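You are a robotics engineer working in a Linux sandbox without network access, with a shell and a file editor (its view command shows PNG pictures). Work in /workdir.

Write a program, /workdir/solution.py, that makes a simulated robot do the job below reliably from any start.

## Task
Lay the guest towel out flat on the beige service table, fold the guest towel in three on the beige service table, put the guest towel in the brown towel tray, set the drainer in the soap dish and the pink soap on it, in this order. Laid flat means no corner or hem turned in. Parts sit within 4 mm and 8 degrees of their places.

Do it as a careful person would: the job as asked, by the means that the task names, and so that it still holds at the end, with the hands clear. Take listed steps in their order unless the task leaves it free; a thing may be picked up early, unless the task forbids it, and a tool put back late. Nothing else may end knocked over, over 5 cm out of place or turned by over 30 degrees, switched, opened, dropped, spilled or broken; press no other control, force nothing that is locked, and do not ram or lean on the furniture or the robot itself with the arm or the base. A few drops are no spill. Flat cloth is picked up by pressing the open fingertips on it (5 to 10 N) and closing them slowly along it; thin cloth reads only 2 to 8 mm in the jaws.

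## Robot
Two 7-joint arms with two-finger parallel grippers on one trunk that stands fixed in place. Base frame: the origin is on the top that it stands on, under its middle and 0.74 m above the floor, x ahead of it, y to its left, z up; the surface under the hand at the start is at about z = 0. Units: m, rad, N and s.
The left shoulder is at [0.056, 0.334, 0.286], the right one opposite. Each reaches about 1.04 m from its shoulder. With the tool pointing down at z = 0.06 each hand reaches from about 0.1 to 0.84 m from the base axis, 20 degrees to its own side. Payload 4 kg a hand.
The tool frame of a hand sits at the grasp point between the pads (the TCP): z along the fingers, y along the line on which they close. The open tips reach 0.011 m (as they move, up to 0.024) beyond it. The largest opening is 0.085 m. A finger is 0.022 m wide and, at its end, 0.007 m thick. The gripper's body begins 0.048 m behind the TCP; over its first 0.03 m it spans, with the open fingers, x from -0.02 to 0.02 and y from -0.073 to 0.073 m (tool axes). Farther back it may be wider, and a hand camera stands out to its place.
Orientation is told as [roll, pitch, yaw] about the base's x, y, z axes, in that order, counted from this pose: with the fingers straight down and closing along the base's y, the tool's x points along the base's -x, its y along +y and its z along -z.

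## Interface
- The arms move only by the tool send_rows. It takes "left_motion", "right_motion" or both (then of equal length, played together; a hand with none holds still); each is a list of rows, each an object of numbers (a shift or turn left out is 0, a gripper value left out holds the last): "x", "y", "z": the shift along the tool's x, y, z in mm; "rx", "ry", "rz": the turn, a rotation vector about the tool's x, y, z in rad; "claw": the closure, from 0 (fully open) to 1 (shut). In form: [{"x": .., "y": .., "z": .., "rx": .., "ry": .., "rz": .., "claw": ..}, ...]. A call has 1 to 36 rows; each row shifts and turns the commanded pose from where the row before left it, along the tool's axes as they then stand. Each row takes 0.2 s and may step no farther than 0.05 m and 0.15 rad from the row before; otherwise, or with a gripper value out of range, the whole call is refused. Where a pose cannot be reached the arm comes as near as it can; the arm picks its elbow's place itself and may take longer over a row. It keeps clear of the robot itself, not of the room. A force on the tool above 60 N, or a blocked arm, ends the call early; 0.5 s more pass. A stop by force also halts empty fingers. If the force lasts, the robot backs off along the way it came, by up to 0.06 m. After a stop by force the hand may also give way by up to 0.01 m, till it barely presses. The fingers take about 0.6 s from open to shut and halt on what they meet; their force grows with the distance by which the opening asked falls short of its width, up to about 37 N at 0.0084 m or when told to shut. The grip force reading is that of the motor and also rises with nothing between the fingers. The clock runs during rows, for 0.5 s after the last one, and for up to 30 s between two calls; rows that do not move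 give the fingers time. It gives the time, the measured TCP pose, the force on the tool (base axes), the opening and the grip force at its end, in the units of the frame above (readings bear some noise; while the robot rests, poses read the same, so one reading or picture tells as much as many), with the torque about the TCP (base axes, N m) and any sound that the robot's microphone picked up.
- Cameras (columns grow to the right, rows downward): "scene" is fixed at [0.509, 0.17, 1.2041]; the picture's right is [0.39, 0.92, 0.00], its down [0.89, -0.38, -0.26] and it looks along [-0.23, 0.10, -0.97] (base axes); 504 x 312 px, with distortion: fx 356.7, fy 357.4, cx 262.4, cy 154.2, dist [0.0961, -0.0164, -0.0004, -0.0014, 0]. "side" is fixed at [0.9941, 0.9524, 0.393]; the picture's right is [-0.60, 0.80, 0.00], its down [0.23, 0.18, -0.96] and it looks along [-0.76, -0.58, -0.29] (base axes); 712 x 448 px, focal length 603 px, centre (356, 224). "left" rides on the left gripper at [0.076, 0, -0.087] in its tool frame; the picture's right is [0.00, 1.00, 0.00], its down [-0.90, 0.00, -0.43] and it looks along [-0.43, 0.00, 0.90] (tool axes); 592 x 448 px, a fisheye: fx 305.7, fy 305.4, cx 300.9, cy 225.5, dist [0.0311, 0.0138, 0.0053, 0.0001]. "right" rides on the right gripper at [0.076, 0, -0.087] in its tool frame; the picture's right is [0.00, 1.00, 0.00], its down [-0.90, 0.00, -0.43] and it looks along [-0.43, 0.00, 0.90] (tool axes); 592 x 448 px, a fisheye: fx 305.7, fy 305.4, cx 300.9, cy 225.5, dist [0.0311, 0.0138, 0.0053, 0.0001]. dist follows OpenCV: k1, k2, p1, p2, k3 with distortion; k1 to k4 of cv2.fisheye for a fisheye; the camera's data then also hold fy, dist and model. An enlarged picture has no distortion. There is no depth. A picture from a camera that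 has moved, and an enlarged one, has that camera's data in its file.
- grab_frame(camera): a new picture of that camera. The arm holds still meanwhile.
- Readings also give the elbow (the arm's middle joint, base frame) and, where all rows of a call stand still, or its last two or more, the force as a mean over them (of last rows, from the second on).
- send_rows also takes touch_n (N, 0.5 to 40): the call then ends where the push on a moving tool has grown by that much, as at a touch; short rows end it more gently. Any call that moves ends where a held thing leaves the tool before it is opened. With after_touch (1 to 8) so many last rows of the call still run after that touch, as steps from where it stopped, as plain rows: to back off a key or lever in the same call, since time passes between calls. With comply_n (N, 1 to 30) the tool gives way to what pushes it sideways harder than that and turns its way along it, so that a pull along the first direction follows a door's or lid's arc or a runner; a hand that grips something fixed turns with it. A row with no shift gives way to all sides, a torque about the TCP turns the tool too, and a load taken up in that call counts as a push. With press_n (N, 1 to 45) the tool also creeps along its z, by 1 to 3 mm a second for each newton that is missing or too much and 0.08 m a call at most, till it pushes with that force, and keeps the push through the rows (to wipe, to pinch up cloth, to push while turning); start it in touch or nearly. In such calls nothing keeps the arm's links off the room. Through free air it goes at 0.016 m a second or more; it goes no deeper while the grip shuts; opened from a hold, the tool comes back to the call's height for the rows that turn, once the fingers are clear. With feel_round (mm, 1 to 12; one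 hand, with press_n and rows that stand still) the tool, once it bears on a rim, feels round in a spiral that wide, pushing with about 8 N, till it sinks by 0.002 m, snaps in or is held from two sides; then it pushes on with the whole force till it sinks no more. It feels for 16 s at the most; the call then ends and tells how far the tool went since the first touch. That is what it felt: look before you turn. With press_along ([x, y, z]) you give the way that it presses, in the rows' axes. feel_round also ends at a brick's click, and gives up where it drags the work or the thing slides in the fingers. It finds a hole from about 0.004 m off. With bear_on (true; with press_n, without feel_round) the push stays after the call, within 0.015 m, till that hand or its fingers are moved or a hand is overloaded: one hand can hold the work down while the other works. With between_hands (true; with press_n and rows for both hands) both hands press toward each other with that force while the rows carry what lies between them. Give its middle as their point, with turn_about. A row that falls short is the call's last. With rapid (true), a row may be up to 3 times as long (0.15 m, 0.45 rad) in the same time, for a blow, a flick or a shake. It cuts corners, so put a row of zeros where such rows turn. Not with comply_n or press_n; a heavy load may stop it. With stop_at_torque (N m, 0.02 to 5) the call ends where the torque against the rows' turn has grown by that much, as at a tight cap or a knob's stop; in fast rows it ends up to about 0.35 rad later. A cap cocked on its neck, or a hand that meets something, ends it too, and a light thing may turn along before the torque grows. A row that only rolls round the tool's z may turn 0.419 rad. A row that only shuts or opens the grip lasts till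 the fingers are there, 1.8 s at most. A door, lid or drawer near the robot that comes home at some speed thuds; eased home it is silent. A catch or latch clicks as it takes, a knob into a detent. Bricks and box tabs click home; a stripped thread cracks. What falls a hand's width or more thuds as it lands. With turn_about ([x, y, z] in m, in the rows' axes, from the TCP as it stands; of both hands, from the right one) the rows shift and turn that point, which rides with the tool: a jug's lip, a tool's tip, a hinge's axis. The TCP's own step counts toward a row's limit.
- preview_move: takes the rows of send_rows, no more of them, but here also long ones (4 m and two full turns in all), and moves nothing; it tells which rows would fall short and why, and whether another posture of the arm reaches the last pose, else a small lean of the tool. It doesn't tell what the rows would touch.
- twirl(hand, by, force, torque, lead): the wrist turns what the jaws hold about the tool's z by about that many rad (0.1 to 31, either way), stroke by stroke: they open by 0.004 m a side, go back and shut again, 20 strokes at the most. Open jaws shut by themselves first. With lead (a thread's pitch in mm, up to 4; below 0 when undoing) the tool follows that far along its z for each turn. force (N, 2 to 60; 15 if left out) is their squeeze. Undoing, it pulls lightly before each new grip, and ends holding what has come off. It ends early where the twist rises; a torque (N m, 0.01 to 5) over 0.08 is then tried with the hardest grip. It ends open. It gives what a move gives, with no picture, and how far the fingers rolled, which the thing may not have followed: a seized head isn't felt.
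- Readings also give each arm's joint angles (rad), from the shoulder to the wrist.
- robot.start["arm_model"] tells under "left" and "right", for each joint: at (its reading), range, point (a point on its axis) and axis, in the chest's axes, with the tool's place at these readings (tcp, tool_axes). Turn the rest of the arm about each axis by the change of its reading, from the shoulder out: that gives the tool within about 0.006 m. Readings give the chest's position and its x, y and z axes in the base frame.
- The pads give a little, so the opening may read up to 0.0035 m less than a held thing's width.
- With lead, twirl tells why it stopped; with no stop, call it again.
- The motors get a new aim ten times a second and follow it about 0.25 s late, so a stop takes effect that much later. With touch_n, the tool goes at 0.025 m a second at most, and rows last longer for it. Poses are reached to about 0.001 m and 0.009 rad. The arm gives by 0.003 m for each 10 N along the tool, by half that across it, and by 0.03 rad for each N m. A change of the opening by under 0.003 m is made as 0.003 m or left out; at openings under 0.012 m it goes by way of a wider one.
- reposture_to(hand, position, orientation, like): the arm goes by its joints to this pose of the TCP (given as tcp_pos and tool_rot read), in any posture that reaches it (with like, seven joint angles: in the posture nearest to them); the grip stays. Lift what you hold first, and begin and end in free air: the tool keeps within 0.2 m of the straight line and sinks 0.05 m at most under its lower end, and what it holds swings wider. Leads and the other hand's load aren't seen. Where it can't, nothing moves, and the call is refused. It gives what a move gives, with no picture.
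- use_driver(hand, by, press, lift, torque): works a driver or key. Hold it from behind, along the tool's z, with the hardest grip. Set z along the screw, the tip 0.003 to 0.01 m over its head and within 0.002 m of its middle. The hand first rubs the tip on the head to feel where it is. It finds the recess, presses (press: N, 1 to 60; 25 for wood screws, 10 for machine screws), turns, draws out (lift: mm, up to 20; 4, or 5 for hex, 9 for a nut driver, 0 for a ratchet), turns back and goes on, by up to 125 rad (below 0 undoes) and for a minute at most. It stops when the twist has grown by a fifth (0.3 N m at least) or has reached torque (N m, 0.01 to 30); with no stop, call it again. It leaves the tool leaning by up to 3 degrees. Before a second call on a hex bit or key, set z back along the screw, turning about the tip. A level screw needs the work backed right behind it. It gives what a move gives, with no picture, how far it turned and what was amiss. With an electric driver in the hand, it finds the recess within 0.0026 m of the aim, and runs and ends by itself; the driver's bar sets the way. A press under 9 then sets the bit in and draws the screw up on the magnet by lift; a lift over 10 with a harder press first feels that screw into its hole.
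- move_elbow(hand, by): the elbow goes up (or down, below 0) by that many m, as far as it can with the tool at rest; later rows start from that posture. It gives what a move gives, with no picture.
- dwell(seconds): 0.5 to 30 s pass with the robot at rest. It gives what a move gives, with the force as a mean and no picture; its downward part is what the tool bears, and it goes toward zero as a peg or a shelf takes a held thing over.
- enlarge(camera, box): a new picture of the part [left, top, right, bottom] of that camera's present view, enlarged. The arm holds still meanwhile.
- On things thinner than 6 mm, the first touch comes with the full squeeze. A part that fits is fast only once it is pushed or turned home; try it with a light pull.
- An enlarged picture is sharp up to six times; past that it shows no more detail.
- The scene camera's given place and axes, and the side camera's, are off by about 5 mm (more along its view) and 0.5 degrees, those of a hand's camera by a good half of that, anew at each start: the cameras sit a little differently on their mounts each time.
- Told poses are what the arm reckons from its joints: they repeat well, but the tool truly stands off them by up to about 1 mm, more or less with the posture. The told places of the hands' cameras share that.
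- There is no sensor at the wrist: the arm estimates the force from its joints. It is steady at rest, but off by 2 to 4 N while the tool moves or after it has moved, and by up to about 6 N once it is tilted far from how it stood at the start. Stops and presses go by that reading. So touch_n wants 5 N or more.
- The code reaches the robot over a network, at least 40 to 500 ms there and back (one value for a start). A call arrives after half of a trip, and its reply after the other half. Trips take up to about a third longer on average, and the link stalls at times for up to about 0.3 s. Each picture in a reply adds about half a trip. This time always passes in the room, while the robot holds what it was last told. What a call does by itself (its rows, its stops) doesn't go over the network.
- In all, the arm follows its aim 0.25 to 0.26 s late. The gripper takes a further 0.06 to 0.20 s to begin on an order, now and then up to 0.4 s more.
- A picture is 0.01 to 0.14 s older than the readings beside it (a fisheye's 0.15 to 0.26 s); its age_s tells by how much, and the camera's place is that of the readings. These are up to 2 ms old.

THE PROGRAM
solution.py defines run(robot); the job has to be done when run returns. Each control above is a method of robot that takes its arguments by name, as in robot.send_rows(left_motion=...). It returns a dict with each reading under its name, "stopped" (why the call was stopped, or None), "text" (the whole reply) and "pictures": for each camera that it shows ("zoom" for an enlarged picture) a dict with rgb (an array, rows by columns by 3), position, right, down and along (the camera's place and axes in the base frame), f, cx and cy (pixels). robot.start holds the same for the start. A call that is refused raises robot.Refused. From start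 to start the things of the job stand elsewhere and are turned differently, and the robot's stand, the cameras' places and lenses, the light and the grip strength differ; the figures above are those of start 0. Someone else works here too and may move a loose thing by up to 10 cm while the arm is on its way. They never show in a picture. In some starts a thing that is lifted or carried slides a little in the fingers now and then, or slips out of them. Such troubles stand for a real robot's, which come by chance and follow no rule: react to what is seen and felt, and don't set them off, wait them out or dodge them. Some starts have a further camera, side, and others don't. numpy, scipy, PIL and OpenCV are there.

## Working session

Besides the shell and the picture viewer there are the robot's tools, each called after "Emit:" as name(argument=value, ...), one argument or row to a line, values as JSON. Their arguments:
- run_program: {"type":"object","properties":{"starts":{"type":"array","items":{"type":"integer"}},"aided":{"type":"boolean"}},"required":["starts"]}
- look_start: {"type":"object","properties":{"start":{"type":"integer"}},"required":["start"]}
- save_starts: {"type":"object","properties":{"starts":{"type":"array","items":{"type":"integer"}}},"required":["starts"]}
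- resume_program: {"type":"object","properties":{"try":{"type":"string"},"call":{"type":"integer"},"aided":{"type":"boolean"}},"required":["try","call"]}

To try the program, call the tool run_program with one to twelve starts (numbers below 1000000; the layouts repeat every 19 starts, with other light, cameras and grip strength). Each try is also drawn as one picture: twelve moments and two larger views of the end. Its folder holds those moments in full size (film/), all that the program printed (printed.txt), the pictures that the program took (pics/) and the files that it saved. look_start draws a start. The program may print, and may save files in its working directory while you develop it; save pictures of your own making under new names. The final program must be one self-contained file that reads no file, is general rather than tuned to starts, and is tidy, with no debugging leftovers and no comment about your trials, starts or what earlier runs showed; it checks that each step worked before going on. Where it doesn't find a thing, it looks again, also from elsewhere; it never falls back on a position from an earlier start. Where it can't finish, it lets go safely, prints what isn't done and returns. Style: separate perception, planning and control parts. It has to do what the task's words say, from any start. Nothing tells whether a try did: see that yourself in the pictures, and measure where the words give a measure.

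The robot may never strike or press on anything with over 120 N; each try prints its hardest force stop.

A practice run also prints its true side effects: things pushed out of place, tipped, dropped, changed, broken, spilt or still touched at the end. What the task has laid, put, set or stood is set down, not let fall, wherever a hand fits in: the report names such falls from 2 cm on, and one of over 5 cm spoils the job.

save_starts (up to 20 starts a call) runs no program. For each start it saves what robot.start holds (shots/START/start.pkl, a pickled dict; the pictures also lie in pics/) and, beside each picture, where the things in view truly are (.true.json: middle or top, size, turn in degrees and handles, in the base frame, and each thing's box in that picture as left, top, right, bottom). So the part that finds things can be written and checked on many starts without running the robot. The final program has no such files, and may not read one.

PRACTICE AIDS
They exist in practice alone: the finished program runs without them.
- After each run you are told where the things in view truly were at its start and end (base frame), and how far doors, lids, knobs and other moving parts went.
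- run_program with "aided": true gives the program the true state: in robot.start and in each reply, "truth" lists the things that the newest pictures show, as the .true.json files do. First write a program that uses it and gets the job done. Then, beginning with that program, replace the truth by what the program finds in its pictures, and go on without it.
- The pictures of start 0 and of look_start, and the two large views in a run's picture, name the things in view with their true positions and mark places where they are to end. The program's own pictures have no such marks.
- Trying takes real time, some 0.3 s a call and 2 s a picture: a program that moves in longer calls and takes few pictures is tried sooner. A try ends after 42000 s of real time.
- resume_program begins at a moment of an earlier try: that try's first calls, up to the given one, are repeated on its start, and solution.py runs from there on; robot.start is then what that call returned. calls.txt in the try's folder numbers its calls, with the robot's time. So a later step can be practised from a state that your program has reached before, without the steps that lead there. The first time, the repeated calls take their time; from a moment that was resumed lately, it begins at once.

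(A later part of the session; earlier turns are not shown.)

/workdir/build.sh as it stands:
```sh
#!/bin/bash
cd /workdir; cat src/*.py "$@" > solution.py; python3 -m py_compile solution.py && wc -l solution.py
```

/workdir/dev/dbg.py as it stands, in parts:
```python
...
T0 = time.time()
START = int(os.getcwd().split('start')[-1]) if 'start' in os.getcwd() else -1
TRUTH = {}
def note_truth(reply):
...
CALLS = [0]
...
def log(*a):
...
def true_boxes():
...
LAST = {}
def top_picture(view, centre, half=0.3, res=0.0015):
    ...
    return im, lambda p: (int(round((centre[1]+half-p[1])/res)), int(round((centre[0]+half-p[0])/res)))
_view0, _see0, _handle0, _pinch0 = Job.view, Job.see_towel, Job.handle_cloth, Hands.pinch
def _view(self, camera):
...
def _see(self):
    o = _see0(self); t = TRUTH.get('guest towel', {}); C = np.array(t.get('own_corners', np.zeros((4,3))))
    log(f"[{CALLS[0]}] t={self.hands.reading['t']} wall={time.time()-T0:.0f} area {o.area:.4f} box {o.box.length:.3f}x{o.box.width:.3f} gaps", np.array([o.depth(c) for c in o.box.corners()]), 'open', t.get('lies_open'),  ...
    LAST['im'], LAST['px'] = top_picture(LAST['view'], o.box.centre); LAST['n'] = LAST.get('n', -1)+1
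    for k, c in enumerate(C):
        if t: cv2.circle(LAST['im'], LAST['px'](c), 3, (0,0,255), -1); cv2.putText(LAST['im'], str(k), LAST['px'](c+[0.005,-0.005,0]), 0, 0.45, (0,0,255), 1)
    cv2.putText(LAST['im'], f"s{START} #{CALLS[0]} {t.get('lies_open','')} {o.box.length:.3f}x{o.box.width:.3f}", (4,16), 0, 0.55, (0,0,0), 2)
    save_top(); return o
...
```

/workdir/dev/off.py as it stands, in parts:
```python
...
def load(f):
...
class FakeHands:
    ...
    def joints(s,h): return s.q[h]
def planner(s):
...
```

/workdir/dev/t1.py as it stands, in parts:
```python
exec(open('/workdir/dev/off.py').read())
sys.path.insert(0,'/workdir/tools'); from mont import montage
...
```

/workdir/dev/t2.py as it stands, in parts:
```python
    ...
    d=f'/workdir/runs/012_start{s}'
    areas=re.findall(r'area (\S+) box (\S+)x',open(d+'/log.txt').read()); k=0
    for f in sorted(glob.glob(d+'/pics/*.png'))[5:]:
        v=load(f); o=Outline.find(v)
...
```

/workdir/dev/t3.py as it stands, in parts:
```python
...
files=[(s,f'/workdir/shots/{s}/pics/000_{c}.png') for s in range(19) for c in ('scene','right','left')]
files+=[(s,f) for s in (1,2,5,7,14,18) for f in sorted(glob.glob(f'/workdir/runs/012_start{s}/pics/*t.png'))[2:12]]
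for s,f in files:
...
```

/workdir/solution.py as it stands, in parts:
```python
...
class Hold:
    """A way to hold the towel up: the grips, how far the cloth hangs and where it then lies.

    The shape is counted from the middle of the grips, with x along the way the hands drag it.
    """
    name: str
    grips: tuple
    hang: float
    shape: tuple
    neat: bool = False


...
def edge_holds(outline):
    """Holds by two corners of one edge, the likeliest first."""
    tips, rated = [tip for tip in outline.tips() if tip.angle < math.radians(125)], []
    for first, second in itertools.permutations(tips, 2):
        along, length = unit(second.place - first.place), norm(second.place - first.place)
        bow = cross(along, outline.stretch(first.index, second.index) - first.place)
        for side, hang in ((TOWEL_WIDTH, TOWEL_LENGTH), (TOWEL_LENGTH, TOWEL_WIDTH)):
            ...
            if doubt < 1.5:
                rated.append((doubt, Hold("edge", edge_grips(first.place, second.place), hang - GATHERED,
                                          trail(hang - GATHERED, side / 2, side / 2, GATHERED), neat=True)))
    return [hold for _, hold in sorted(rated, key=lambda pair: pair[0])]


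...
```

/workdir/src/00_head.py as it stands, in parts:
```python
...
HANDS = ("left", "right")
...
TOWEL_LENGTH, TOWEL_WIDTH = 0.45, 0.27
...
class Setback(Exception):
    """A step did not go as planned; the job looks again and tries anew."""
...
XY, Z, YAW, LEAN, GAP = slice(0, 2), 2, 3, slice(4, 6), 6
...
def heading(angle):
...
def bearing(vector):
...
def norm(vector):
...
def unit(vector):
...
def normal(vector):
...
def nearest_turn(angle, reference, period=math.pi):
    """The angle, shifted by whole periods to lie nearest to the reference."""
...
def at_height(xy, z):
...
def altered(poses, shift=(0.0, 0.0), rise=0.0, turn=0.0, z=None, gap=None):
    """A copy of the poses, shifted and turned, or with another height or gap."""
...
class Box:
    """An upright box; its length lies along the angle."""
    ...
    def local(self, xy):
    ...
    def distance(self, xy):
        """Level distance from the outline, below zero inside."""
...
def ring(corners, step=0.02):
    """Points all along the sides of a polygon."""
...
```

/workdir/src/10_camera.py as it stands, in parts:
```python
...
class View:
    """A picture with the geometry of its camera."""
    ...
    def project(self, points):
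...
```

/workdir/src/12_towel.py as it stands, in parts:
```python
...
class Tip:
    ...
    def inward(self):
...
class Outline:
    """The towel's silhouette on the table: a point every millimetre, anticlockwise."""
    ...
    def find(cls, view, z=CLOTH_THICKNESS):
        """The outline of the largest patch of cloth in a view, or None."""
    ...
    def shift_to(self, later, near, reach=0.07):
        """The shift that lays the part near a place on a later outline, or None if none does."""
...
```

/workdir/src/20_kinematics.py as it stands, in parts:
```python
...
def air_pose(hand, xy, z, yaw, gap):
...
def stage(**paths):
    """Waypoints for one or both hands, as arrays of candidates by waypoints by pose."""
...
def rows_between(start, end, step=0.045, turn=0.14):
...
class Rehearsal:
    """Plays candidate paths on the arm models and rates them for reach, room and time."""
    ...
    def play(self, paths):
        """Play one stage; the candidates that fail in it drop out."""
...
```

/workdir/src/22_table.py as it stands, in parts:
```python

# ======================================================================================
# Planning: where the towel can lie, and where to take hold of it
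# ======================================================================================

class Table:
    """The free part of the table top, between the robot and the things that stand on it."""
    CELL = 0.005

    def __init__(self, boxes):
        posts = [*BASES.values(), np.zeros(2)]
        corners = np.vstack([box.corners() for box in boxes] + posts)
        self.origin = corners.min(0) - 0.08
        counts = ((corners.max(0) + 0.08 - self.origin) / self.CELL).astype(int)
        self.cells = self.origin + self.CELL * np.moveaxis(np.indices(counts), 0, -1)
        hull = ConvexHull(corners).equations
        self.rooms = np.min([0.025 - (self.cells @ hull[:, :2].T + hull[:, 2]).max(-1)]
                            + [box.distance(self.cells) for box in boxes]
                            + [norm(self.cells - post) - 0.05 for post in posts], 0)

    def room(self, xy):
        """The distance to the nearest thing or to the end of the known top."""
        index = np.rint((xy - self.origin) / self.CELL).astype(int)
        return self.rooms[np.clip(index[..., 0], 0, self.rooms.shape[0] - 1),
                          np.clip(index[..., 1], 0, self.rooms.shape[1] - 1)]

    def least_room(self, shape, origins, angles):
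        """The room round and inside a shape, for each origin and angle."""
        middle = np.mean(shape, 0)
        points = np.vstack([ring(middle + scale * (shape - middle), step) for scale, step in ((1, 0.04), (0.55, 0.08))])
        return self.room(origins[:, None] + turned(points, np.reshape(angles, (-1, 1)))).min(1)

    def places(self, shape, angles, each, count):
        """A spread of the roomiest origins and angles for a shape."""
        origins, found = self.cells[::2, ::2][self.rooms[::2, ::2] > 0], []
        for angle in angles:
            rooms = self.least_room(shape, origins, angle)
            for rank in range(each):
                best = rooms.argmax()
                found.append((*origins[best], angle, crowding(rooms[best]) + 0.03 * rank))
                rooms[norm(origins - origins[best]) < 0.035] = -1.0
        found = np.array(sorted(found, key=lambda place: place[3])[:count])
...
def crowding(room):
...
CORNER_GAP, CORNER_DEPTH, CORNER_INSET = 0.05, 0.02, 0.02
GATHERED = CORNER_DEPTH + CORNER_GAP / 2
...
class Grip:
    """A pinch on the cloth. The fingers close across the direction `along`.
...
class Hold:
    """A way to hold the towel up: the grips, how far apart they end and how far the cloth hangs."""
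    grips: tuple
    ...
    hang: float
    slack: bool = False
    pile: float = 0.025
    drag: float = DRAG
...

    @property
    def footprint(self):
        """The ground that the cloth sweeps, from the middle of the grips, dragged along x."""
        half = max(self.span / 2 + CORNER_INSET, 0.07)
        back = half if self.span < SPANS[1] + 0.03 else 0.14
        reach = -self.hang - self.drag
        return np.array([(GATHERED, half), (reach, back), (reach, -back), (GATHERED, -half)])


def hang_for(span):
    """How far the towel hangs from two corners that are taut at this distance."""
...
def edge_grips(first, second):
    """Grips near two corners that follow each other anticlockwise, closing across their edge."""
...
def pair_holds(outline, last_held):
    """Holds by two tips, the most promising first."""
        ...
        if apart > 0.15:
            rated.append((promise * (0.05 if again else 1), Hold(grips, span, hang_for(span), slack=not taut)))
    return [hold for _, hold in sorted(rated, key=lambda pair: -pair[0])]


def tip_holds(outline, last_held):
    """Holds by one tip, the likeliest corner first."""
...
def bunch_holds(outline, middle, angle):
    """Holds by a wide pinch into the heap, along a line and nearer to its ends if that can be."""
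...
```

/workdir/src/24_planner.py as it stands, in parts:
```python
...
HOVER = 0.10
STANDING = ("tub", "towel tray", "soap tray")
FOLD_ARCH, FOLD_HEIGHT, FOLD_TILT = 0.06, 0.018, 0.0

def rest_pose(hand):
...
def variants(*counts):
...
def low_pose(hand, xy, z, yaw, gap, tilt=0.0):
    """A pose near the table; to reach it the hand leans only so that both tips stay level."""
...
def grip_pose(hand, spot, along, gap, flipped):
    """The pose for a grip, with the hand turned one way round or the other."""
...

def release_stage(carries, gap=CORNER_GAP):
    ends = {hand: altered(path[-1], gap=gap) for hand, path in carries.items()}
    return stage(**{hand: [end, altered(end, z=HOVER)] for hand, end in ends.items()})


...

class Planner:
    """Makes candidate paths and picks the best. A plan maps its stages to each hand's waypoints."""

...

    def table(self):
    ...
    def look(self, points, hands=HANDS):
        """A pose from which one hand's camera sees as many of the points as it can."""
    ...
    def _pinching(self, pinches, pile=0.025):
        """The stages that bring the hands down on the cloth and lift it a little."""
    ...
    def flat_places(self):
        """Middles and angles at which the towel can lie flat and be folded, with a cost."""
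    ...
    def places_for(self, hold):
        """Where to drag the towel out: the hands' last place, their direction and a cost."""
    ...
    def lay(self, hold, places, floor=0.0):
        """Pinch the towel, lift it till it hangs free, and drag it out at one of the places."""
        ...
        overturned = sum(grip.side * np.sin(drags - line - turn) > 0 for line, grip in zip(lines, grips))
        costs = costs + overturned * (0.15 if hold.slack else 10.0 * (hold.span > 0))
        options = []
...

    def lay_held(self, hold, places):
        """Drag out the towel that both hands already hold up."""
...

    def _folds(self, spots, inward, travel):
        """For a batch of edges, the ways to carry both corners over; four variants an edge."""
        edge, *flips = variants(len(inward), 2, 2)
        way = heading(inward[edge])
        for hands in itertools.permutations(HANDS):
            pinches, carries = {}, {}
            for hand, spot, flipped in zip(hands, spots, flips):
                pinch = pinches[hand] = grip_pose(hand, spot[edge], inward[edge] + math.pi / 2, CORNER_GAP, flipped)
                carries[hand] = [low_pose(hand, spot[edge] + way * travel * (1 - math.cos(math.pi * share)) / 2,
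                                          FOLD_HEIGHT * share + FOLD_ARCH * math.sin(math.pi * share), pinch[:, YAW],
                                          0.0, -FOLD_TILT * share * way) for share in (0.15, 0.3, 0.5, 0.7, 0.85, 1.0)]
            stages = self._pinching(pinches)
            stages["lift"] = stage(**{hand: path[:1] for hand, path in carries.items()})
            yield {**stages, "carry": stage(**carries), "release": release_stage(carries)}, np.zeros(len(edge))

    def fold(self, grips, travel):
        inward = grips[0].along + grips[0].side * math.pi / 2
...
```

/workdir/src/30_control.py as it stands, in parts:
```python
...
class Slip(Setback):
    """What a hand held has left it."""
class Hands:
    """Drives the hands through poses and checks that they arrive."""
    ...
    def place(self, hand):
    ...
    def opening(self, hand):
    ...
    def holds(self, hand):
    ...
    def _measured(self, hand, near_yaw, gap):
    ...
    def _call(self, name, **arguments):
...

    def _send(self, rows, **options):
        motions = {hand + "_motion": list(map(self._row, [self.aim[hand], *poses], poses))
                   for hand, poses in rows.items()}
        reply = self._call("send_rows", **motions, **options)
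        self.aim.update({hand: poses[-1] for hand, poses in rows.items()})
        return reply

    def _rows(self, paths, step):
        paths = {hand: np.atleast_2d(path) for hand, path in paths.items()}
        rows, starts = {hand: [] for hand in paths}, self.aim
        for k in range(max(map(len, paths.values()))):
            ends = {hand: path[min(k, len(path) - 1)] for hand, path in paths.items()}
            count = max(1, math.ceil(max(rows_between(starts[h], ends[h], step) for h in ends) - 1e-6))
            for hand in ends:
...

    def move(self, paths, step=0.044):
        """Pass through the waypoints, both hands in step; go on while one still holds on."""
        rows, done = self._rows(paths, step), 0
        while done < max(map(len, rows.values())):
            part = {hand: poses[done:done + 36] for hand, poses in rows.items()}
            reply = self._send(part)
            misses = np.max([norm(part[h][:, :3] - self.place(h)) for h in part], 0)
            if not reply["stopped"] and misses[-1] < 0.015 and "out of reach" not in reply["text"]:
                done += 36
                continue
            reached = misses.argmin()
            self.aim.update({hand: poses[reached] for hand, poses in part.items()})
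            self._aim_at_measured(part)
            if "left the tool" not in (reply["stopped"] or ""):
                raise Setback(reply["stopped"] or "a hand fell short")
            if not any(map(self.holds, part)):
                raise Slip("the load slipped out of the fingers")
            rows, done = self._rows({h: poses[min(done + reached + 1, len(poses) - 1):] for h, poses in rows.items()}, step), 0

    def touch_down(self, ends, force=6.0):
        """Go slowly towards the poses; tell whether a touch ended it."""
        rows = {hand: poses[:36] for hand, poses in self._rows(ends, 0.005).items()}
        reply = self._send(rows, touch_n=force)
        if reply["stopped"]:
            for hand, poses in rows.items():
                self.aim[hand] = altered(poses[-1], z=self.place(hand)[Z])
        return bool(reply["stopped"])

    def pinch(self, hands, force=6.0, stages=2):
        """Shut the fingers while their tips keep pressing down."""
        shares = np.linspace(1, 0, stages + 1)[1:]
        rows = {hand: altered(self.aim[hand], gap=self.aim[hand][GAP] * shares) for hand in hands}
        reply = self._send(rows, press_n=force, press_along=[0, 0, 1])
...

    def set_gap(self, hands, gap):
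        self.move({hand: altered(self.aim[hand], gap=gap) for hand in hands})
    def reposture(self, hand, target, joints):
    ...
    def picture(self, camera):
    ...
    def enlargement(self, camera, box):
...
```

View /workdir/view/m.jpg

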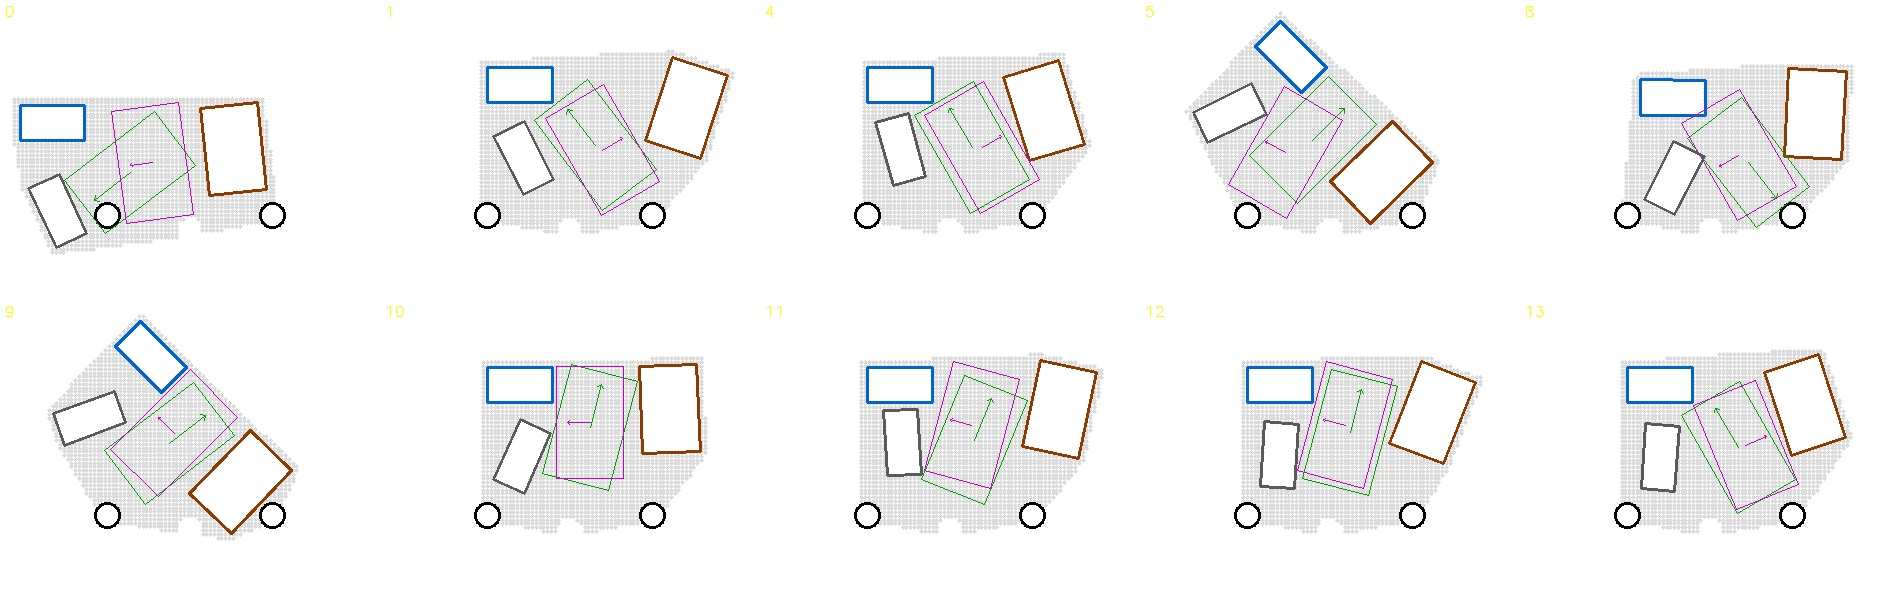

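```bash
cd /workdir; python3 - <<'E'
p='/workdir/src/22_table.py'; s=open(p).read()
s=s.replace("for scale, step in ((1, 0.04), (0.55, 0.08))])","for scale, step in ((1, 0.04), (0.7, 0.06), (0.3, 0.08))])")
open(p,'w').write(s)

p='/workdir/src/24_planner.py'; s=open(p).read()
a=s.index('    def _folds(self')
s=s[:a]+'''    def _folds(self, spots, inward, travel):
        """For a batch of edges, the ways to carry the gripped spots over; the variants of an edge lie together."""
        edge, *flips = variants(len(inward), *[2] * len(spots))
        way = heading(inward[edge])
        for hands in itertools.permutations(HANDS, len(spots)):
            pinches, carries = {}, {}
            for hand, spot, flipped in zip(hands, spots, flips):
                pinch = pinches[hand] = grip_pose(hand, spot[edge], inward[edge] + math.pi / 2, CORNER_GAP, flipped)
                carries[hand] = [low_pose(hand, spot[edge] + way * travel * (1 - math.cos(math.pi * share)) / 2,
                                          FOLD_HEIGHT * share + FOLD_ARCH * math.sin(math.pi * share), pinch[:, YAW],
                                          0.0, -FOLD_TILT * share * way) for share in (0.15, 0.3, 0.5, 0.7, 0.85, 1.0)]
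            stages = self._pinching(pinches)
            stages["lift"] = stage(**{hand: path[:1] for hand, path in carries.items()})
            yield {**stages, "carry": stage(**carries), "release": release_stage(carries, FOLD_GAP, FOLD_SWEEP * way)}, np.zeros(len(edge))

'''+s[s.index('    def fold(self'):]
s=s.replace("FOLD_ARCH, FOLD_HEIGHT, FOLD_TILT = 0.06, 0.018, 0.0","FOLD_ARCH, FOLD_HEIGHT, FOLD_TILT, FOLD_GAP, FOLD_SWEEP = 0.06, 0.018, 0.0, 0.05, 0.0")
s=s.replace('''def release_stage(carries, gap=CORNER_GAP):
    ends = {hand: altered(path[-1], gap=gap) for hand, path in carries.items()}
    return stage(**{hand: [end, altered(end, z=HOVER)] for hand, end in ends.items()})
''','''def release_stage(carries, gap=CORNER_GAP, sweep=0.0):
    ends = {hand: altered(path[-1], gap=gap) for hand, path in carries.items()}
    return stage(**{hand: [end, altered(end, sweep), altered(end, sweep, z=HOVER)] for hand, end in ends.items()})
''')
open(p,'w').write(s)

p='/workdir/src/30_control.py'; s=open(p).read()
a=s.index('    def _send(self'); b=s.index('    def _rows(self')
s=s[:a]+'''    def _send(self, rows, **options):
        """Rows are steps, so each call counts them from where the hands are measured to be."""
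        motions = {hand + "_motion": list(map(self._row, [self.aim[hand], *poses], poses))
                   for hand, poses in rows.items()}
        reply = self._call("send_rows", **motions, **options)
        for hand, poses in rows.items():
            last = poses[-1] if not reply["stopped"] else poses[norm(poses[:, :3] - self.place(hand)).argmin()]
            self.aim[hand] = self._measured(hand, last[YAW], last[GAP])
        return reply

'''+s[b:]
a=s.index('    def move(self'); b=s.index('    def set_gap(self')
s=s[:a]+'''    def move(self, paths, step=0.044):
        """Pass through the waypoints, both hands in step; go on while one still holds on."""
        rows = self._rows(paths, step)
        while True:
            part = {hand: poses[:36] for hand, poses in rows.items()}
            reply = self._send(part)
            misses = np.max([norm(part[h][:, :3] - self.place(h)) for h in part], 0)
            done = len(misses)
            if "left the tool" in (reply["stopped"] or ""):
                if not any(map(self.holds, part)):
                    raise Slip("the load slipped out of the fingers")
                done = misses.argmin() + 1
            elif reply["stopped"] or misses[-1] > 0.025:
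                raise Setback(reply["stopped"] or "a hand fell short")
            if done >= max(map(len, rows.values())):
                return
            rows = self._rows({hand: poses[done:] for hand, poses in rows.items()}, 1.1 * step)

    def feel(self, ends, force=6.0):
        """Go slowly towards the poses; tell whether a force ended it."""
        rows = {hand: poses[:36] for hand, poses in self._rows(ends, 0.005).items()}
        return bool(self._send(rows, touch_n=force)["stopped"])

    def pinch(self, hands, force=6.0, stages=2):
        """Shut the fingers while their tips keep pressing down."""
        shares = np.linspace(1, 0, stages + 1)[1:]
        rows = {hand: altered(self.aim[hand], gap=self.aim[hand][GAP] * shares) for hand in hands}
        reply = self._send(rows, press_n=force, press_along=[0, 0, 1])
        if reply["stopped"]:
            raise Setback(reply["stopped"])

'''+s[b:]
s=s.replace("rows_between(starts[h], ends[h], step) for h in ends) - 1e-6))","rows_between(starts[h], ends[h], step) for h in ends) - 0.03))")
open(p,'w').write(s)

open('/workdir/src/40_job.py','w').write('''

# ======================================================================================
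# The job
# ======================================================================================

def flat_corners(outline):
    """The four corners, if the silhouette is the whole rectangle with no corner or hem turned in."""
    tips = outline.tips()
    corners = [min(tips, key=lambda tip: norm(tip.place - corner), default=None) for corner in outline.box.corners()]
    if not tips or min(tip.crispness for tip in corners) < 0.1:
        return None
    places = np.array([tip.place for tip in corners])
    sides = norm(places - np.roll(places, -1, 0)) - [TOWEL_LENGTH, TOWEL_WIDTH] * 2
    filled = outline.area / cv2.contourArea(places.astype(np.float32))
    return places if sides.min() > -0.012 and sides.max() < 0.025 and abs(filled - 1) < 0.05 else None


class Job:
    def __init__(self, robot):
        self.hands, self.things = Hands(robot), {}
        self.planner = Planner(self.hands, self.things)
        self.towel_region, self.last_held, self.areas = None, np.zeros((0, 2)), []

    def get_ready(self):
        for hand in HANDS[::-1]:
            self.hands.reposture(hand, rest_pose(hand), self.planner.rest_joints[hand])

    def look_at(self, points):
        plan = self.planner.look(points)
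        if plan is None:
            raise Setback("found no place to look from")
        self.hands.move(plan["approach"])
        return self.view(*plan["camera"])

    def view(self, camera):
        return View(self.hands.picture(camera))

    def see_towel(self):
        for attempt in range(4):
            outline = Outline.find(self.look_at(ring(self.towel_region.corners(0.03 + 0.03 * attempt), 0.04)))
            if outline is None:
                outline = Outline.find(self.view("scene"))
            elif outline.whole:
                self.towel_region = outline.box
                return outline
            if outline is not None:
                self.towel_region = outline.box
        raise Setback("the towel is not in sight")

    def take_hold(self, outline, grips, make_plan):
        """Look closely at each grip, pinch and lift. Returns the plan to go on with, or None."""
        plan = make_plan(grips)
        if plan is None:
            return None
        self.hands.move(plan["approach"])
        if self.things["tub"].distance(grips[0].spot) > 0:
            shifts = [outline.shift_to(Outline.find(self.view(hand)), grip.spot) for hand, grip in zip(plan["touch"], grips)]
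            if any(shift is None for shift in shifts):
                raise Setback("the towel is not where it was seen")
            plan = shifted_plan(plan, dict(zip(plan["touch"], shifts)))
        holders = list(plan["touch"])
        self.hands.move(plan["descend"])
        self.hands.feel({hand: altered(poses, z=-0.012) for hand, poses in plan["touch"].items()})
        if any(self.hands.place(hand)[Z] > 0.035 for hand in holders):
            raise Setback("a finger landed on something hard")
        self.hands.pinch(holders)
        self.hands.move(plan["lift"])
        if not all(map(self.hands.holds, holders)):
            raise Setback("a pinch came up empty")
        return plan

    def set_down(self, plan):
        self.hands.move(plan["carry"])
        self.last_held = np.array([self.hands.place(hand)[XY] for hand in plan["carry"]])
        self.hands.move({hand: poses[0] for hand, poses in plan["release"].items()})
        self.hands.move({hand: poses[1:] for hand, poses in plan["release"].items()})

    def let_go(self):
        holders = [hand for hand in HANDS if self.hands.holds(hand)]
        try:
            if holders and min(self.hands.aim[hand][Z] for hand in holders) > HOVER:
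                self.hands.move({h: air_pose(h, self.hands.aim[h][XY], HOVER, self.hands.aim[h][YAW], 0.0) for h in holders})
            self.hands.set_gap(HANDS, 0.05)
            self.hands.move({h: altered(p, z=max(p[Z], HOVER + 0.03)) for h, p in self.hands.aim.items()})
            self.get_ready()
        except Setback as setback:
            print("Could not draw back:", setback)

    def holds_for(self, towel):
        tub = self.things["tub"]
        yield from bunch_holds(towel, tub.centre, tub.angle)
        stuck = len(self.areas) >= 4 and max(self.areas[-3:]) < 1.05 * max(self.areas[:-3])
        if stuck:
            self.areas = []
        else:
            yield from pair_holds(towel, self.last_held)[:6]
        yield from tip_holds(towel, self.last_held)
        yield from bunch_holds(towel, towel.centre, towel.box.angle)

    def pull_taut(self, hold, plan):
        """Part the hands till the towel is taut; the distance tells how it hangs."""
        self.hands.feel(plan["pull"], force=7.0)
        span = norm(self.hands.place("left") - self.hands.place("right")) - 0.008
        hold = replace(hold, span=span, hang=hang_for(span), slack=False)
        plan = self.planner.lay_held(hold, self.planner.places_for(hold))
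        if plan is None:
            raise Setback("found no way to lay the towel down")
        self.hands.move(plan["hoist"])
        return hold, plan

    def spread(self, towel):
        self.areas.append(towel.area)
        for hold in self.holds_for(towel):
            plan = self.take_hold(towel, hold.grips, lambda grips: self.planner.lay(hold, self.planner.places_for(hold)))
            if plan is not None:
                self.hands.move(plan["hoist"])
                if hold.slack:
                    hold, plan = self.pull_taut(hold, plan)
                self.set_down(plan)
                way = unit(sum(poses[-1, XY] - poses[-2, XY] for poses in plan["carry"].values()))
                self.towel_region = Box(self.last_held.mean(0) + way * (GATHERED - hold.hang) / 2, bearing(way),
                                        hold.hang + GATHERED, 2 * hold.footprint[0, 1])
                return
        raise Setback("found no way to take hold of the towel")

    def lay_flat(self, tries=12):
        for _ in range(tries):
            try:
                towel = self.see_towel()
                if flat_corners(towel) is not None:
                    return towel
                self.spread(towel)
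            except Setback as setback:
                print("Trying again:", setback)
                self.let_go()
''')
p='/workdir/src/24_planner.py'; s=open(p).read()
s=s.replace('''class Planner:
''','''def shifted_plan(plan, shifts):
    """The plan with each hand's pinch shifted."""
    return {name: {hand: altered(poses, shifts[hand]) for hand, poses in paths.items()}
            if name in ("descend", "touch", "lift") else paths for name, paths in plan.items()}


class Planner:
''')
open(p,'w').write(s)
E
cat > dev/t4.py <<'E'
exec(open('/workdir/dev/off.py').read())
# carry feasibility: two hands on the long side / one hand on the short end
for s in range(19):
    p=planner(s); tray=p.things['towel tray']; C,A,K=p.flat_places(); T=p.table()
    shape=Box(np.zeros(2),0,.45,.27).corners(); i=(0.5*K+crowding(T.least_room(shape,C,A))).argmin()
    b=Box(C[i],A[i]+math.pi/2,0.27,0.155); c=b.corners(); out=[]
    for k in (0,2):
        g=edge_grips(c[k],c[k+1]); hold=Hold(g,0.23,0.155-GATHERED,drag=0.02,drop=0.02)
        ang=tray.angle+np.array([1,-1])*math.pi/2
        pl=p.lay(hold,(tray.centre+(hold.hang-GATHERED)/2*heading(ang),ang,np.zeros(2)),0.004)
        out.append(None if pl is None else {h[0]:norm(v[-1][LEAN]).round(1).item() for h,v in pl['carry'].items()})
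    for k in (1,3):
        m=(c[k]+c[(k+1)%4])/2; al=unit(c[(k+1)%4]-c[k]); hold=Hold((Grip(m+0.02*normal(al),bearing(al),1),),0,0.27-GATHERED,drag=0.02,drop=0.02)
        ang=tray.angle+np.array([0,1])*math.pi
        pl=p.lay(hold,(tray.centre+(hold.hang-GATHERED)/2*heading(ang),ang,np.zeros(2)),0.004)
        out.append(None if pl is None else {h[0]:norm(v[-1][LEAN]).round(1).item() for h,v in pl['carry'].items()})
    print(s,round(K[i],2),out)
E
python3 dev/t4.py
```

```text
0 6.0 [None, None, {'r': 0.0}, {'l': 0.0}]
1 0.37 [None, None, {'r': 0.0}, {'r': 0.0}]
2 0.52 [None, None, {'r': 0.0}, {'r': 0.0}]
3 0.39 [None, None, {'r': 0.0}, {'r': 0.0}]
4 0.72 [None, None, {'r': 0.0}, {'r': 0.0}]
5 0.37 [{'r': 0.4, 'l': 0.0}, {'l': 0.0, 'r': 0.2}, {'l': 0.0}, {'l': 0.0}]
6 0.43 [None, None, {'r': 0.0}, {'r': 0.0}]
7 0.49 [None, None, {'r': 0.0}, {'r': 0.0}]
8 0.61 [None, None, {'r': 0.0}, {'r': 0.0}]
9 0.33 [None, {'l': 0.0, 'r': 0.4}, {'l': 0.0}, {'l': 0.0}]
10 0.31 [None, None, {'r': 0.0}, {'r': 0.0}]
11 0.47 [None, None, {'r': 0.0}, {'r': 0.0}]
12 0.4 [{'r': 0.0, 'l': 0.2}, None, {'r': 0.0}, {'r': 0.0}]
13 0.41 [None, None, {'r': 0.0}, {'r': 0.0}]
14 0.32 [None, None, {'r': 0.0}, {'r': 0.0}]
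15 0.36 [None, None, {'r': 0.0}, {'r': 0.0}]
16 0.37 [None, None, {'r': 0.0}, {'r': 0.0}]
17 0.37 [None, None, {'r': 0.0}, {'r': 0.0}]
18 0.33 [None, None, {'r': 0.0}, {'r': 0.0}]
```

```bash
cd /workdir; python3 - <<'E'
p='/workdir/src/22_table.py'; s=open(p).read()
s=s.replace("    slack: bool = False\n","    neat: bool = False\n")
s=s.replace('''    @property
    def footprint''','''    @property
    def slack(self):
        return self.span > 0 and not self.neat

    @property
    def footprint''')
s=s.replace("slack=not taut","neat=taut")
open(p,'w').write(s)
p='/workdir/src/24_planner.py'; s=open(p).read()
s=s.replace("(0.15 if hold.slack else 10.0 * (hold.span > 0))","(10.0 if hold.neat else 0.15 * hold.slack)")
open(p,'w').write(s)
p='/workdir/src/40_job.py'; s=open(p).read()
s=s.replace("slack=False)","neat=True)")
open(p,'w').write(s)

p='/workdir/dev/dbg.py'; s=open(p).read()
s=s[:s.index('_view0, _see0')]+'''_view0, _see0, _take0, _pinch0, _feel0, _send0 = Job.view, Job.see_towel, Job.take_hold, Hands.pinch, Hands.feel, Hands._send
import pickle
def _view(self, camera):
    LAST['view'] = _view0(self, camera); LAST['camera'] = camera; return LAST['view']
def save_top():
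    cv2.imwrite(f"top_{LAST['n']:02d}.jpg", LAST['im'])
def keep(*a):
    with open('data.pkl', 'ab') as f: pickle.dump(a, f)
ZOOM = False
def _see(self, *a, **k):
    o = _see0(self, *a, **k); t = TRUTH.get('guest towel', {}); C = np.array(t.get('own_corners', np.zeros((4,3)))); LAST['C'] = C
    log(f"[{CALLS[0]}] t={self.hands.reading['t']} wall={time.time()-T0:.0f} area {o.area:.4f} box {o.box.length:.3f}x{o.box.width:.3f}", 'open', t.get('lies_open'), 'top', t.get('top_z'), 'sides', norm(C-np.roll(C,-1,0)), 'cz', C[:,2], 'FLAT' if flat_corners(o) is not None else '')
    LAST['im'], LAST['px'] = top_picture(LAST['view'], o.box.centre); LAST['n'] = LAST.get('n', -1)+1
    for k, c in enumerate(C):
        if t: cv2.circle(LAST['im'], LAST['px'](c), 3, (0,0,255), -1); cv2.putText(LAST['im'], str(k), LAST['px'](c+[0.005,-0.005,0]), 0, 0.45, (0,0,255), 1)
    cv2.putText(LAST['im'], f"s{START} #{CALLS[0]} {t.get('lies_open','')} {o.box.length:.3f}x{o.box.width:.3f}", (4,16), 0, 0.55, (0,0,0), 2)
    keep('see', CALLS[0], LAST['n'], t, self.last_held, o.points)
    for tip in o.tips():
        cv2.putText(LAST['im'], f"{tip.crispness:.1f}"[1:], LAST['px'](tip.place-0.02*tip.inward+[-0.006,0.01]), 0, 0.5, (255,0,0), 2)
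        if ZOOM and LAST['n'] > 0 and tip.angle < 2.0:
            px = LAST['view'].project(at_height(tip.place + 0.02*tip.inward + 0.045*np.array([(1,1),(1,-1),(-1,1),(-1,-1)]), 0.005))
            try: self.hands.enlargement(LAST['camera'], np.clip(np.r_[px.min(0), px.max(0)], 0, [591,447,591,447])); keep('zoom', CALLS[0], tip.place, tip.inward)
            except Setback as e: log('   zoom', e)
    save_top(); return o
def _take(self, outline, grips, make_plan, *a, **k):
    def made(g):
        t = time.process_time(); plan = make_plan(g)
        if plan is None: log('     no plan', [x.spot for x in g])
        else:
            for x in g: cv2.line(LAST['im'], LAST['px'](x.spot-x.gap/2*normal(heading(x.along))), LAST['px'](x.spot+x.gap/2*normal(heading(x.along))), (255,0,255) if 'pull' in plan else (0,255,255), 2)
            save_top(); log('     plan cpu', round(time.process_time()-t, 1), 'corner dist', [norm(LAST['C'][:, :2]-x.spot).min().round(3).item() for x in g], {h[0]: (p[0,:6], plan['carry'][h][-1,:6]) for h, p in plan['touch'].items()})
        return plan
    try:
        plan = _take0(self, outline, grips, made, *a, **k)
        if plan: log('     lifted', [(self.hands.opening(h), self.hands.reading[h+'_grasp_force']) for h in plan['touch']])
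        return plan
    except Setback as e:
        log('     SETBACK', e, {h: self.hands.opening(h) for h in HANDS}); raise
def _pinch(self, hands, *a, **k):
    z = [round(self.place(h)[Z],4) for h in hands]; t = self.reading['t']; _pinch0(self, hands, *a, **k)
    log(f'     pinch [{CALLS[0]}] touch z', *z, 'dt', round(self.reading['t']-t,1), [(float(self.place(h)[Z].round(4)), self.opening(h), self.reading[h+'_grasp_force']) for h in hands])
def _feel(self, ends, *a, **k):
    d = norm(self.place('left')-self.place('right')); r = _feel0(self, ends, *a, **k)
    if min(np.atleast_2d(p)[-1][Z] for p in ends.values()) > 0.1:
        log(f'     pull [{CALLS[0]}] {d:.3f} ->', norm(self.place('left')-self.place('right')).round(3), self.reading['stopped'], [(self.opening(h), self.reading[h+'_wrist_force']) for h in HANDS])
    return r
def _send(self, rows, **k):
    op = {h: self.opening(h) for h in rows if self.aim[h][GAP] == 0 and rows[h][-1][GAP] > 0}
    if op: log(f'     release [{CALLS[0]}]', op)
    r = _send0(self, rows, **k); miss = max(norm(p[-1][:3]-self.place(h)) for h, p in rows.items())
    if not k and (r['stopped'] or miss > 0.004): log(f'     !! [{CALLS[0]}] miss {miss:.3f}', r['stopped'], {h: (p[-1], self.opening(h), self.reading[h+'_wrist_force']) for h, p in rows.items()}, r['text'][:160].replace('\\n', ' | '))
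    return r
Job.view, Job.see_towel, Job.take_hold, Hands.pinch, Hands.feel, Hands._send = _view, _see, _take, _pinch, _feel, _send
'''
open(p,'w').write(s)
E
cat > dev/r2.py <<'E'
ZOOM = True
def end_corners(o, angle):
    """corners of the end from which `angle` points into the towel, anticlockwise"""
    a = nearest_turn(o.box.angle, angle, math.pi/2); way = heading(a); u, v = o.points @ way, o.points @ normal(way)
    lo, hi = np.percentile(u, [3, 97]); want = [lo*way + s*normal(way) for s in (v.max(), v.min())]
    tips = o.tips(); P = [min((t.place for t in tips), key=lambda p: norm(p-w)) for w in want]
    return [p if norm(p-w) < 0.03 else w for p, w in zip(P, want)], hi-lo
def do_fold(job, o, angle, reach, one):
    (a, b), length = end_corners(o, angle); al = unit(b-a)
    grips = (Grip((a+b)/2+0.02*normal(al), bearing(al), 1),) if one else edge_grips(a, b)
    E = reach(length); before = LAST['C']
    plan = job.take_hold(o, grips, lambda g: job.planner.fold(g, E-2*GATHERED))
    if plan is None: return None
    job.set_down(plan); o2 = job.see_towel()
    F = Box((a+b)/2, bearing(normal(al)), 1, 1)
    log('  FOLD length', round(length,3), 'E', round(E,3), 'before', F.local(before).round(3).tolist(), 'after', F.local(LAST['C']).round(3).tolist(), 'sil', np.percentile(F.local(o2.points)[:,0],[3,97]))
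    return o2
def run(robot):
    global FOLD_ARCH, FOLD_HEIGHT, FOLD_TILT, FOLD_GAP, FOLD_SWEEP, ZOOM
    note_truth(robot.start)
    job = Job(robot); job.get_ready(); job.view('scene'); job.things.update(true_boxes())
    job.towel_region = job.things['tub']
    o = job.lay_flat(10); print('flat', o is not None, LAST['n'], CALLS[0])
    if o is None: return
    ZOOM = False
    v = [(0,.06,.018,0,.05,0),(0,.06,.022,.5,.025,.03),(1,.06,.018,0,.05,0),(0,.09,.018,0,.05,.03)][STARTS.index(START) % 4]
    one, FOLD_ARCH, FOLD_HEIGHT, FOLD_TILT, FOLD_GAP, FOLD_SWEEP = v; log('VARIANT', v)
    try:
        angle = nearest_turn(o.box.angle, 0.0)
        o1 = do_fold(job, o, angle, lambda l: 0.288, one) or do_fold(job, o, angle, lambda l: 0.288, 1)
        FOLD_HEIGHT += 0.005
        o2 = do_fold(job, o1, angle+math.pi, lambda l: l-0.01, one) or do_fold(job, o1, angle+math.pi, lambda l: l-0.01, 1)
        tray = job.things['towel tray']; ang = tray.angle+np.array([0,1])*math.pi
        for a in (angle+math.pi/2, angle-math.pi/2):
            (p, q), l = end_corners(o2, a); al = unit(q-p)
            hold = Hold((Grip((p+q)/2+0.025*normal(al), bearing(al), 1, 0.06),), 0, 0.27-GATHERED, neat=True, drag=0.02, drop=0.025, pile=0.035)
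            plan = job.take_hold(o2, hold.grips, lambda g: job.planner.lay(hold, (tray.centre+(hold.hang-GATHERED)/2*heading(ang), ang, np.zeros(2)), 0.004))
            if plan: break
        job.hands.move(plan['hoist']); job.view('scene'); job.set_down(plan); job.towel_region = tray; o3 = job.see_towel()
        log('  TRAY', tray.local(LAST['C']).round(3).tolist(), tray.local(o3.points).min(0), tray.local(o3.points).max(0))
    except Setback as e:
        print('setback', e); job.let_go(); job.see_towel()
STARTS = [1,2,3,4,5,7,9,10,12,14,16,18]
E
./build.sh dev/dbg.py dev/r2.py
cat > dev/t5.py <<'E'
exec(open('/workdir/dev/off.py').read())
import re
for s in (2,7,14):
    p=planner(s); d=f'/workdir/runs/012_start{s}'
    areas=re.findall(r'area (\S+) box (\S+)x',open(d+'/log.txt').read()); k=0
    for f in sorted(glob.glob(d+'/pics/*.png'))[5:]:
        v=load(f); o=Outline.find(v)
        if k>=len(areas) or o is None or not o.whole or f'{o.area:.4f}'!=areas[k][0]: continue
        k+=1; t=time.time(); H=pair_holds(o,np.zeros((0,2)))[:3]; res=[]
        for h in H:
            pl=p.lay(h,p.places_for(h)); r=None
            if pl is not None and h.slack:
                a,q=dict(p.hands.aim),dict(p.hands.q); R=Rehearsal(p.arms,q,a,[],1)
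                for n in ('approach','descend','hoist','pull'): R.play({x:y[None] for x,y in pl[n].items()})
                p.hands.aim={x:R.poses[x][0] for x in HANDS}; p.hands.q={x:R.joints[x][0] for x in HANDS}
                r=[p.lay_held(h2,p.places_for(h2)) is not None for h2 in (replace(h,span=x,hang=hang_for(x),neat=True) for x in (.23,.33,.41,.49))]
                p.hands.aim,p.hands.q=a,q
            res.append((round(h.span,2),int(h.neat),pl is not None,r and ''.join(str(int(x)) for x in r)))
        print(s,k-1,res,flat_corners(o) is not None,round(time.time()-t,1))
E
python3 dev/t5.py | sed 's/np.float64//g; s/np.//g'
```

```text
1306 solution.py
2 0 [((0.23), 0, False, None), ((0.23), 0, False, None), ((0.24), 0, False, None)] False 3.8
2 1 [((0.23), 0, False, None), ((0.41), 0, False, None), ((0.41), 0, False, None)] False 1.3
2 2 [((0.23), 0, True, '1111'), ((0.41), 0, True, '1111'), ((0.41), 0, True, '1111')] False 5.6
2 3 [((0.41), 0, True, '1111'), ((0.23), 0, True, '1111'), ((0.41), 0, True, '1111')] False 4.7
2 4 [((0.41), 0, True, '1111'), ((0.41), 0, True, '1111'), ((0.41), 0, True, '1111')] False 6.1
2 5 [((0.41), 0, True, '1111'), ((0.41), 0, True, '1111'), ((0.41), 0, True, '1111')] False 5.5
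2 6 [((0.24), 0, True, '1111'), ((0.41), 0, True, '1111'), ((0.41), 0, True, '1111')] False 6.4
2 7 [((0.23), 0, True, '1111'), ((0.41), 0, True, '1111'), ((0.41), 0, True, '1111')] False 6.0
7 0 [((0.23), 0, False, None), ((0.24), 0, False, None), ((0.41), 0, False, None)] False 4.6
7 1 [((0.23), 0, False, None), ((0.41), 0, False, None), ((0.41), 0, False, None)] False 1.7
7 2 [((0.24), 0, True, '1111'), ((0.23), 0, False, None), ((0.23), 0, True, '1111')] False 4.3
7 3 [((0.23), 1, True, None), ((0.22), 1, True, None), ((0.23), 1, False, None)] False 2.4
7 4 [((0.23), 1, True, None), ((0.23), 0, True, '1111'), ((0.23), 0, False, None)] False 3.3
7 5 [((0.23), 1, True, None), ((0.23), 0, True, '1111'), ((0.24), 0, True, '1111')] False 4.5
7 6 [((0.22), 1, True, None), ((0.41), 0, False, None), ((0.41), 0, True, '1111')] False 3.4
7 7 [((0.4), 1, True, None), ((0.23), 1, True, None), ((0.23), 1, False, None)] False 2.1
14 0 [((0.23), 0, False, None), ((0.23), 0, False, None), ((0.23), 0, False, None)] False 4.3
14 1 [((0.23), 0, True, '1111'), ((0.23), 0, True, '1111'), ((0.23), 0, False, None)] False 4.1
14 2 [((0.41), 0, True, '1111'), ((0.41), 0, True, '1111'), ((0.41), 0, True, '1111')] False 6.6
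14 3 [((0.23), 0, False, None), ((0.41), 0, True, '1111'), ((0.41), 0, True, '1111')] False 4.4
14 4 [((0.23), 0, False, None), ((0.41), 0, True, '1111'), ((0.41), 0, True, '1111')] False 4.6
14 5 [((0.23), 0, True, '1111'), ((0.41), 0, True, '1111'), ((0.48), 0, True, '1111')] False 6.4
14 6 [((0.23), 0, True, '1111'), ((0.41), 0, True, '1111'), ((0.41), 0, True, '1111')] False 6.0
14 7 [((0.23), 1, True, None), ((0.41), 0, True, '1111'), ((0.41), 0, True, '1111')] False 4.6
```

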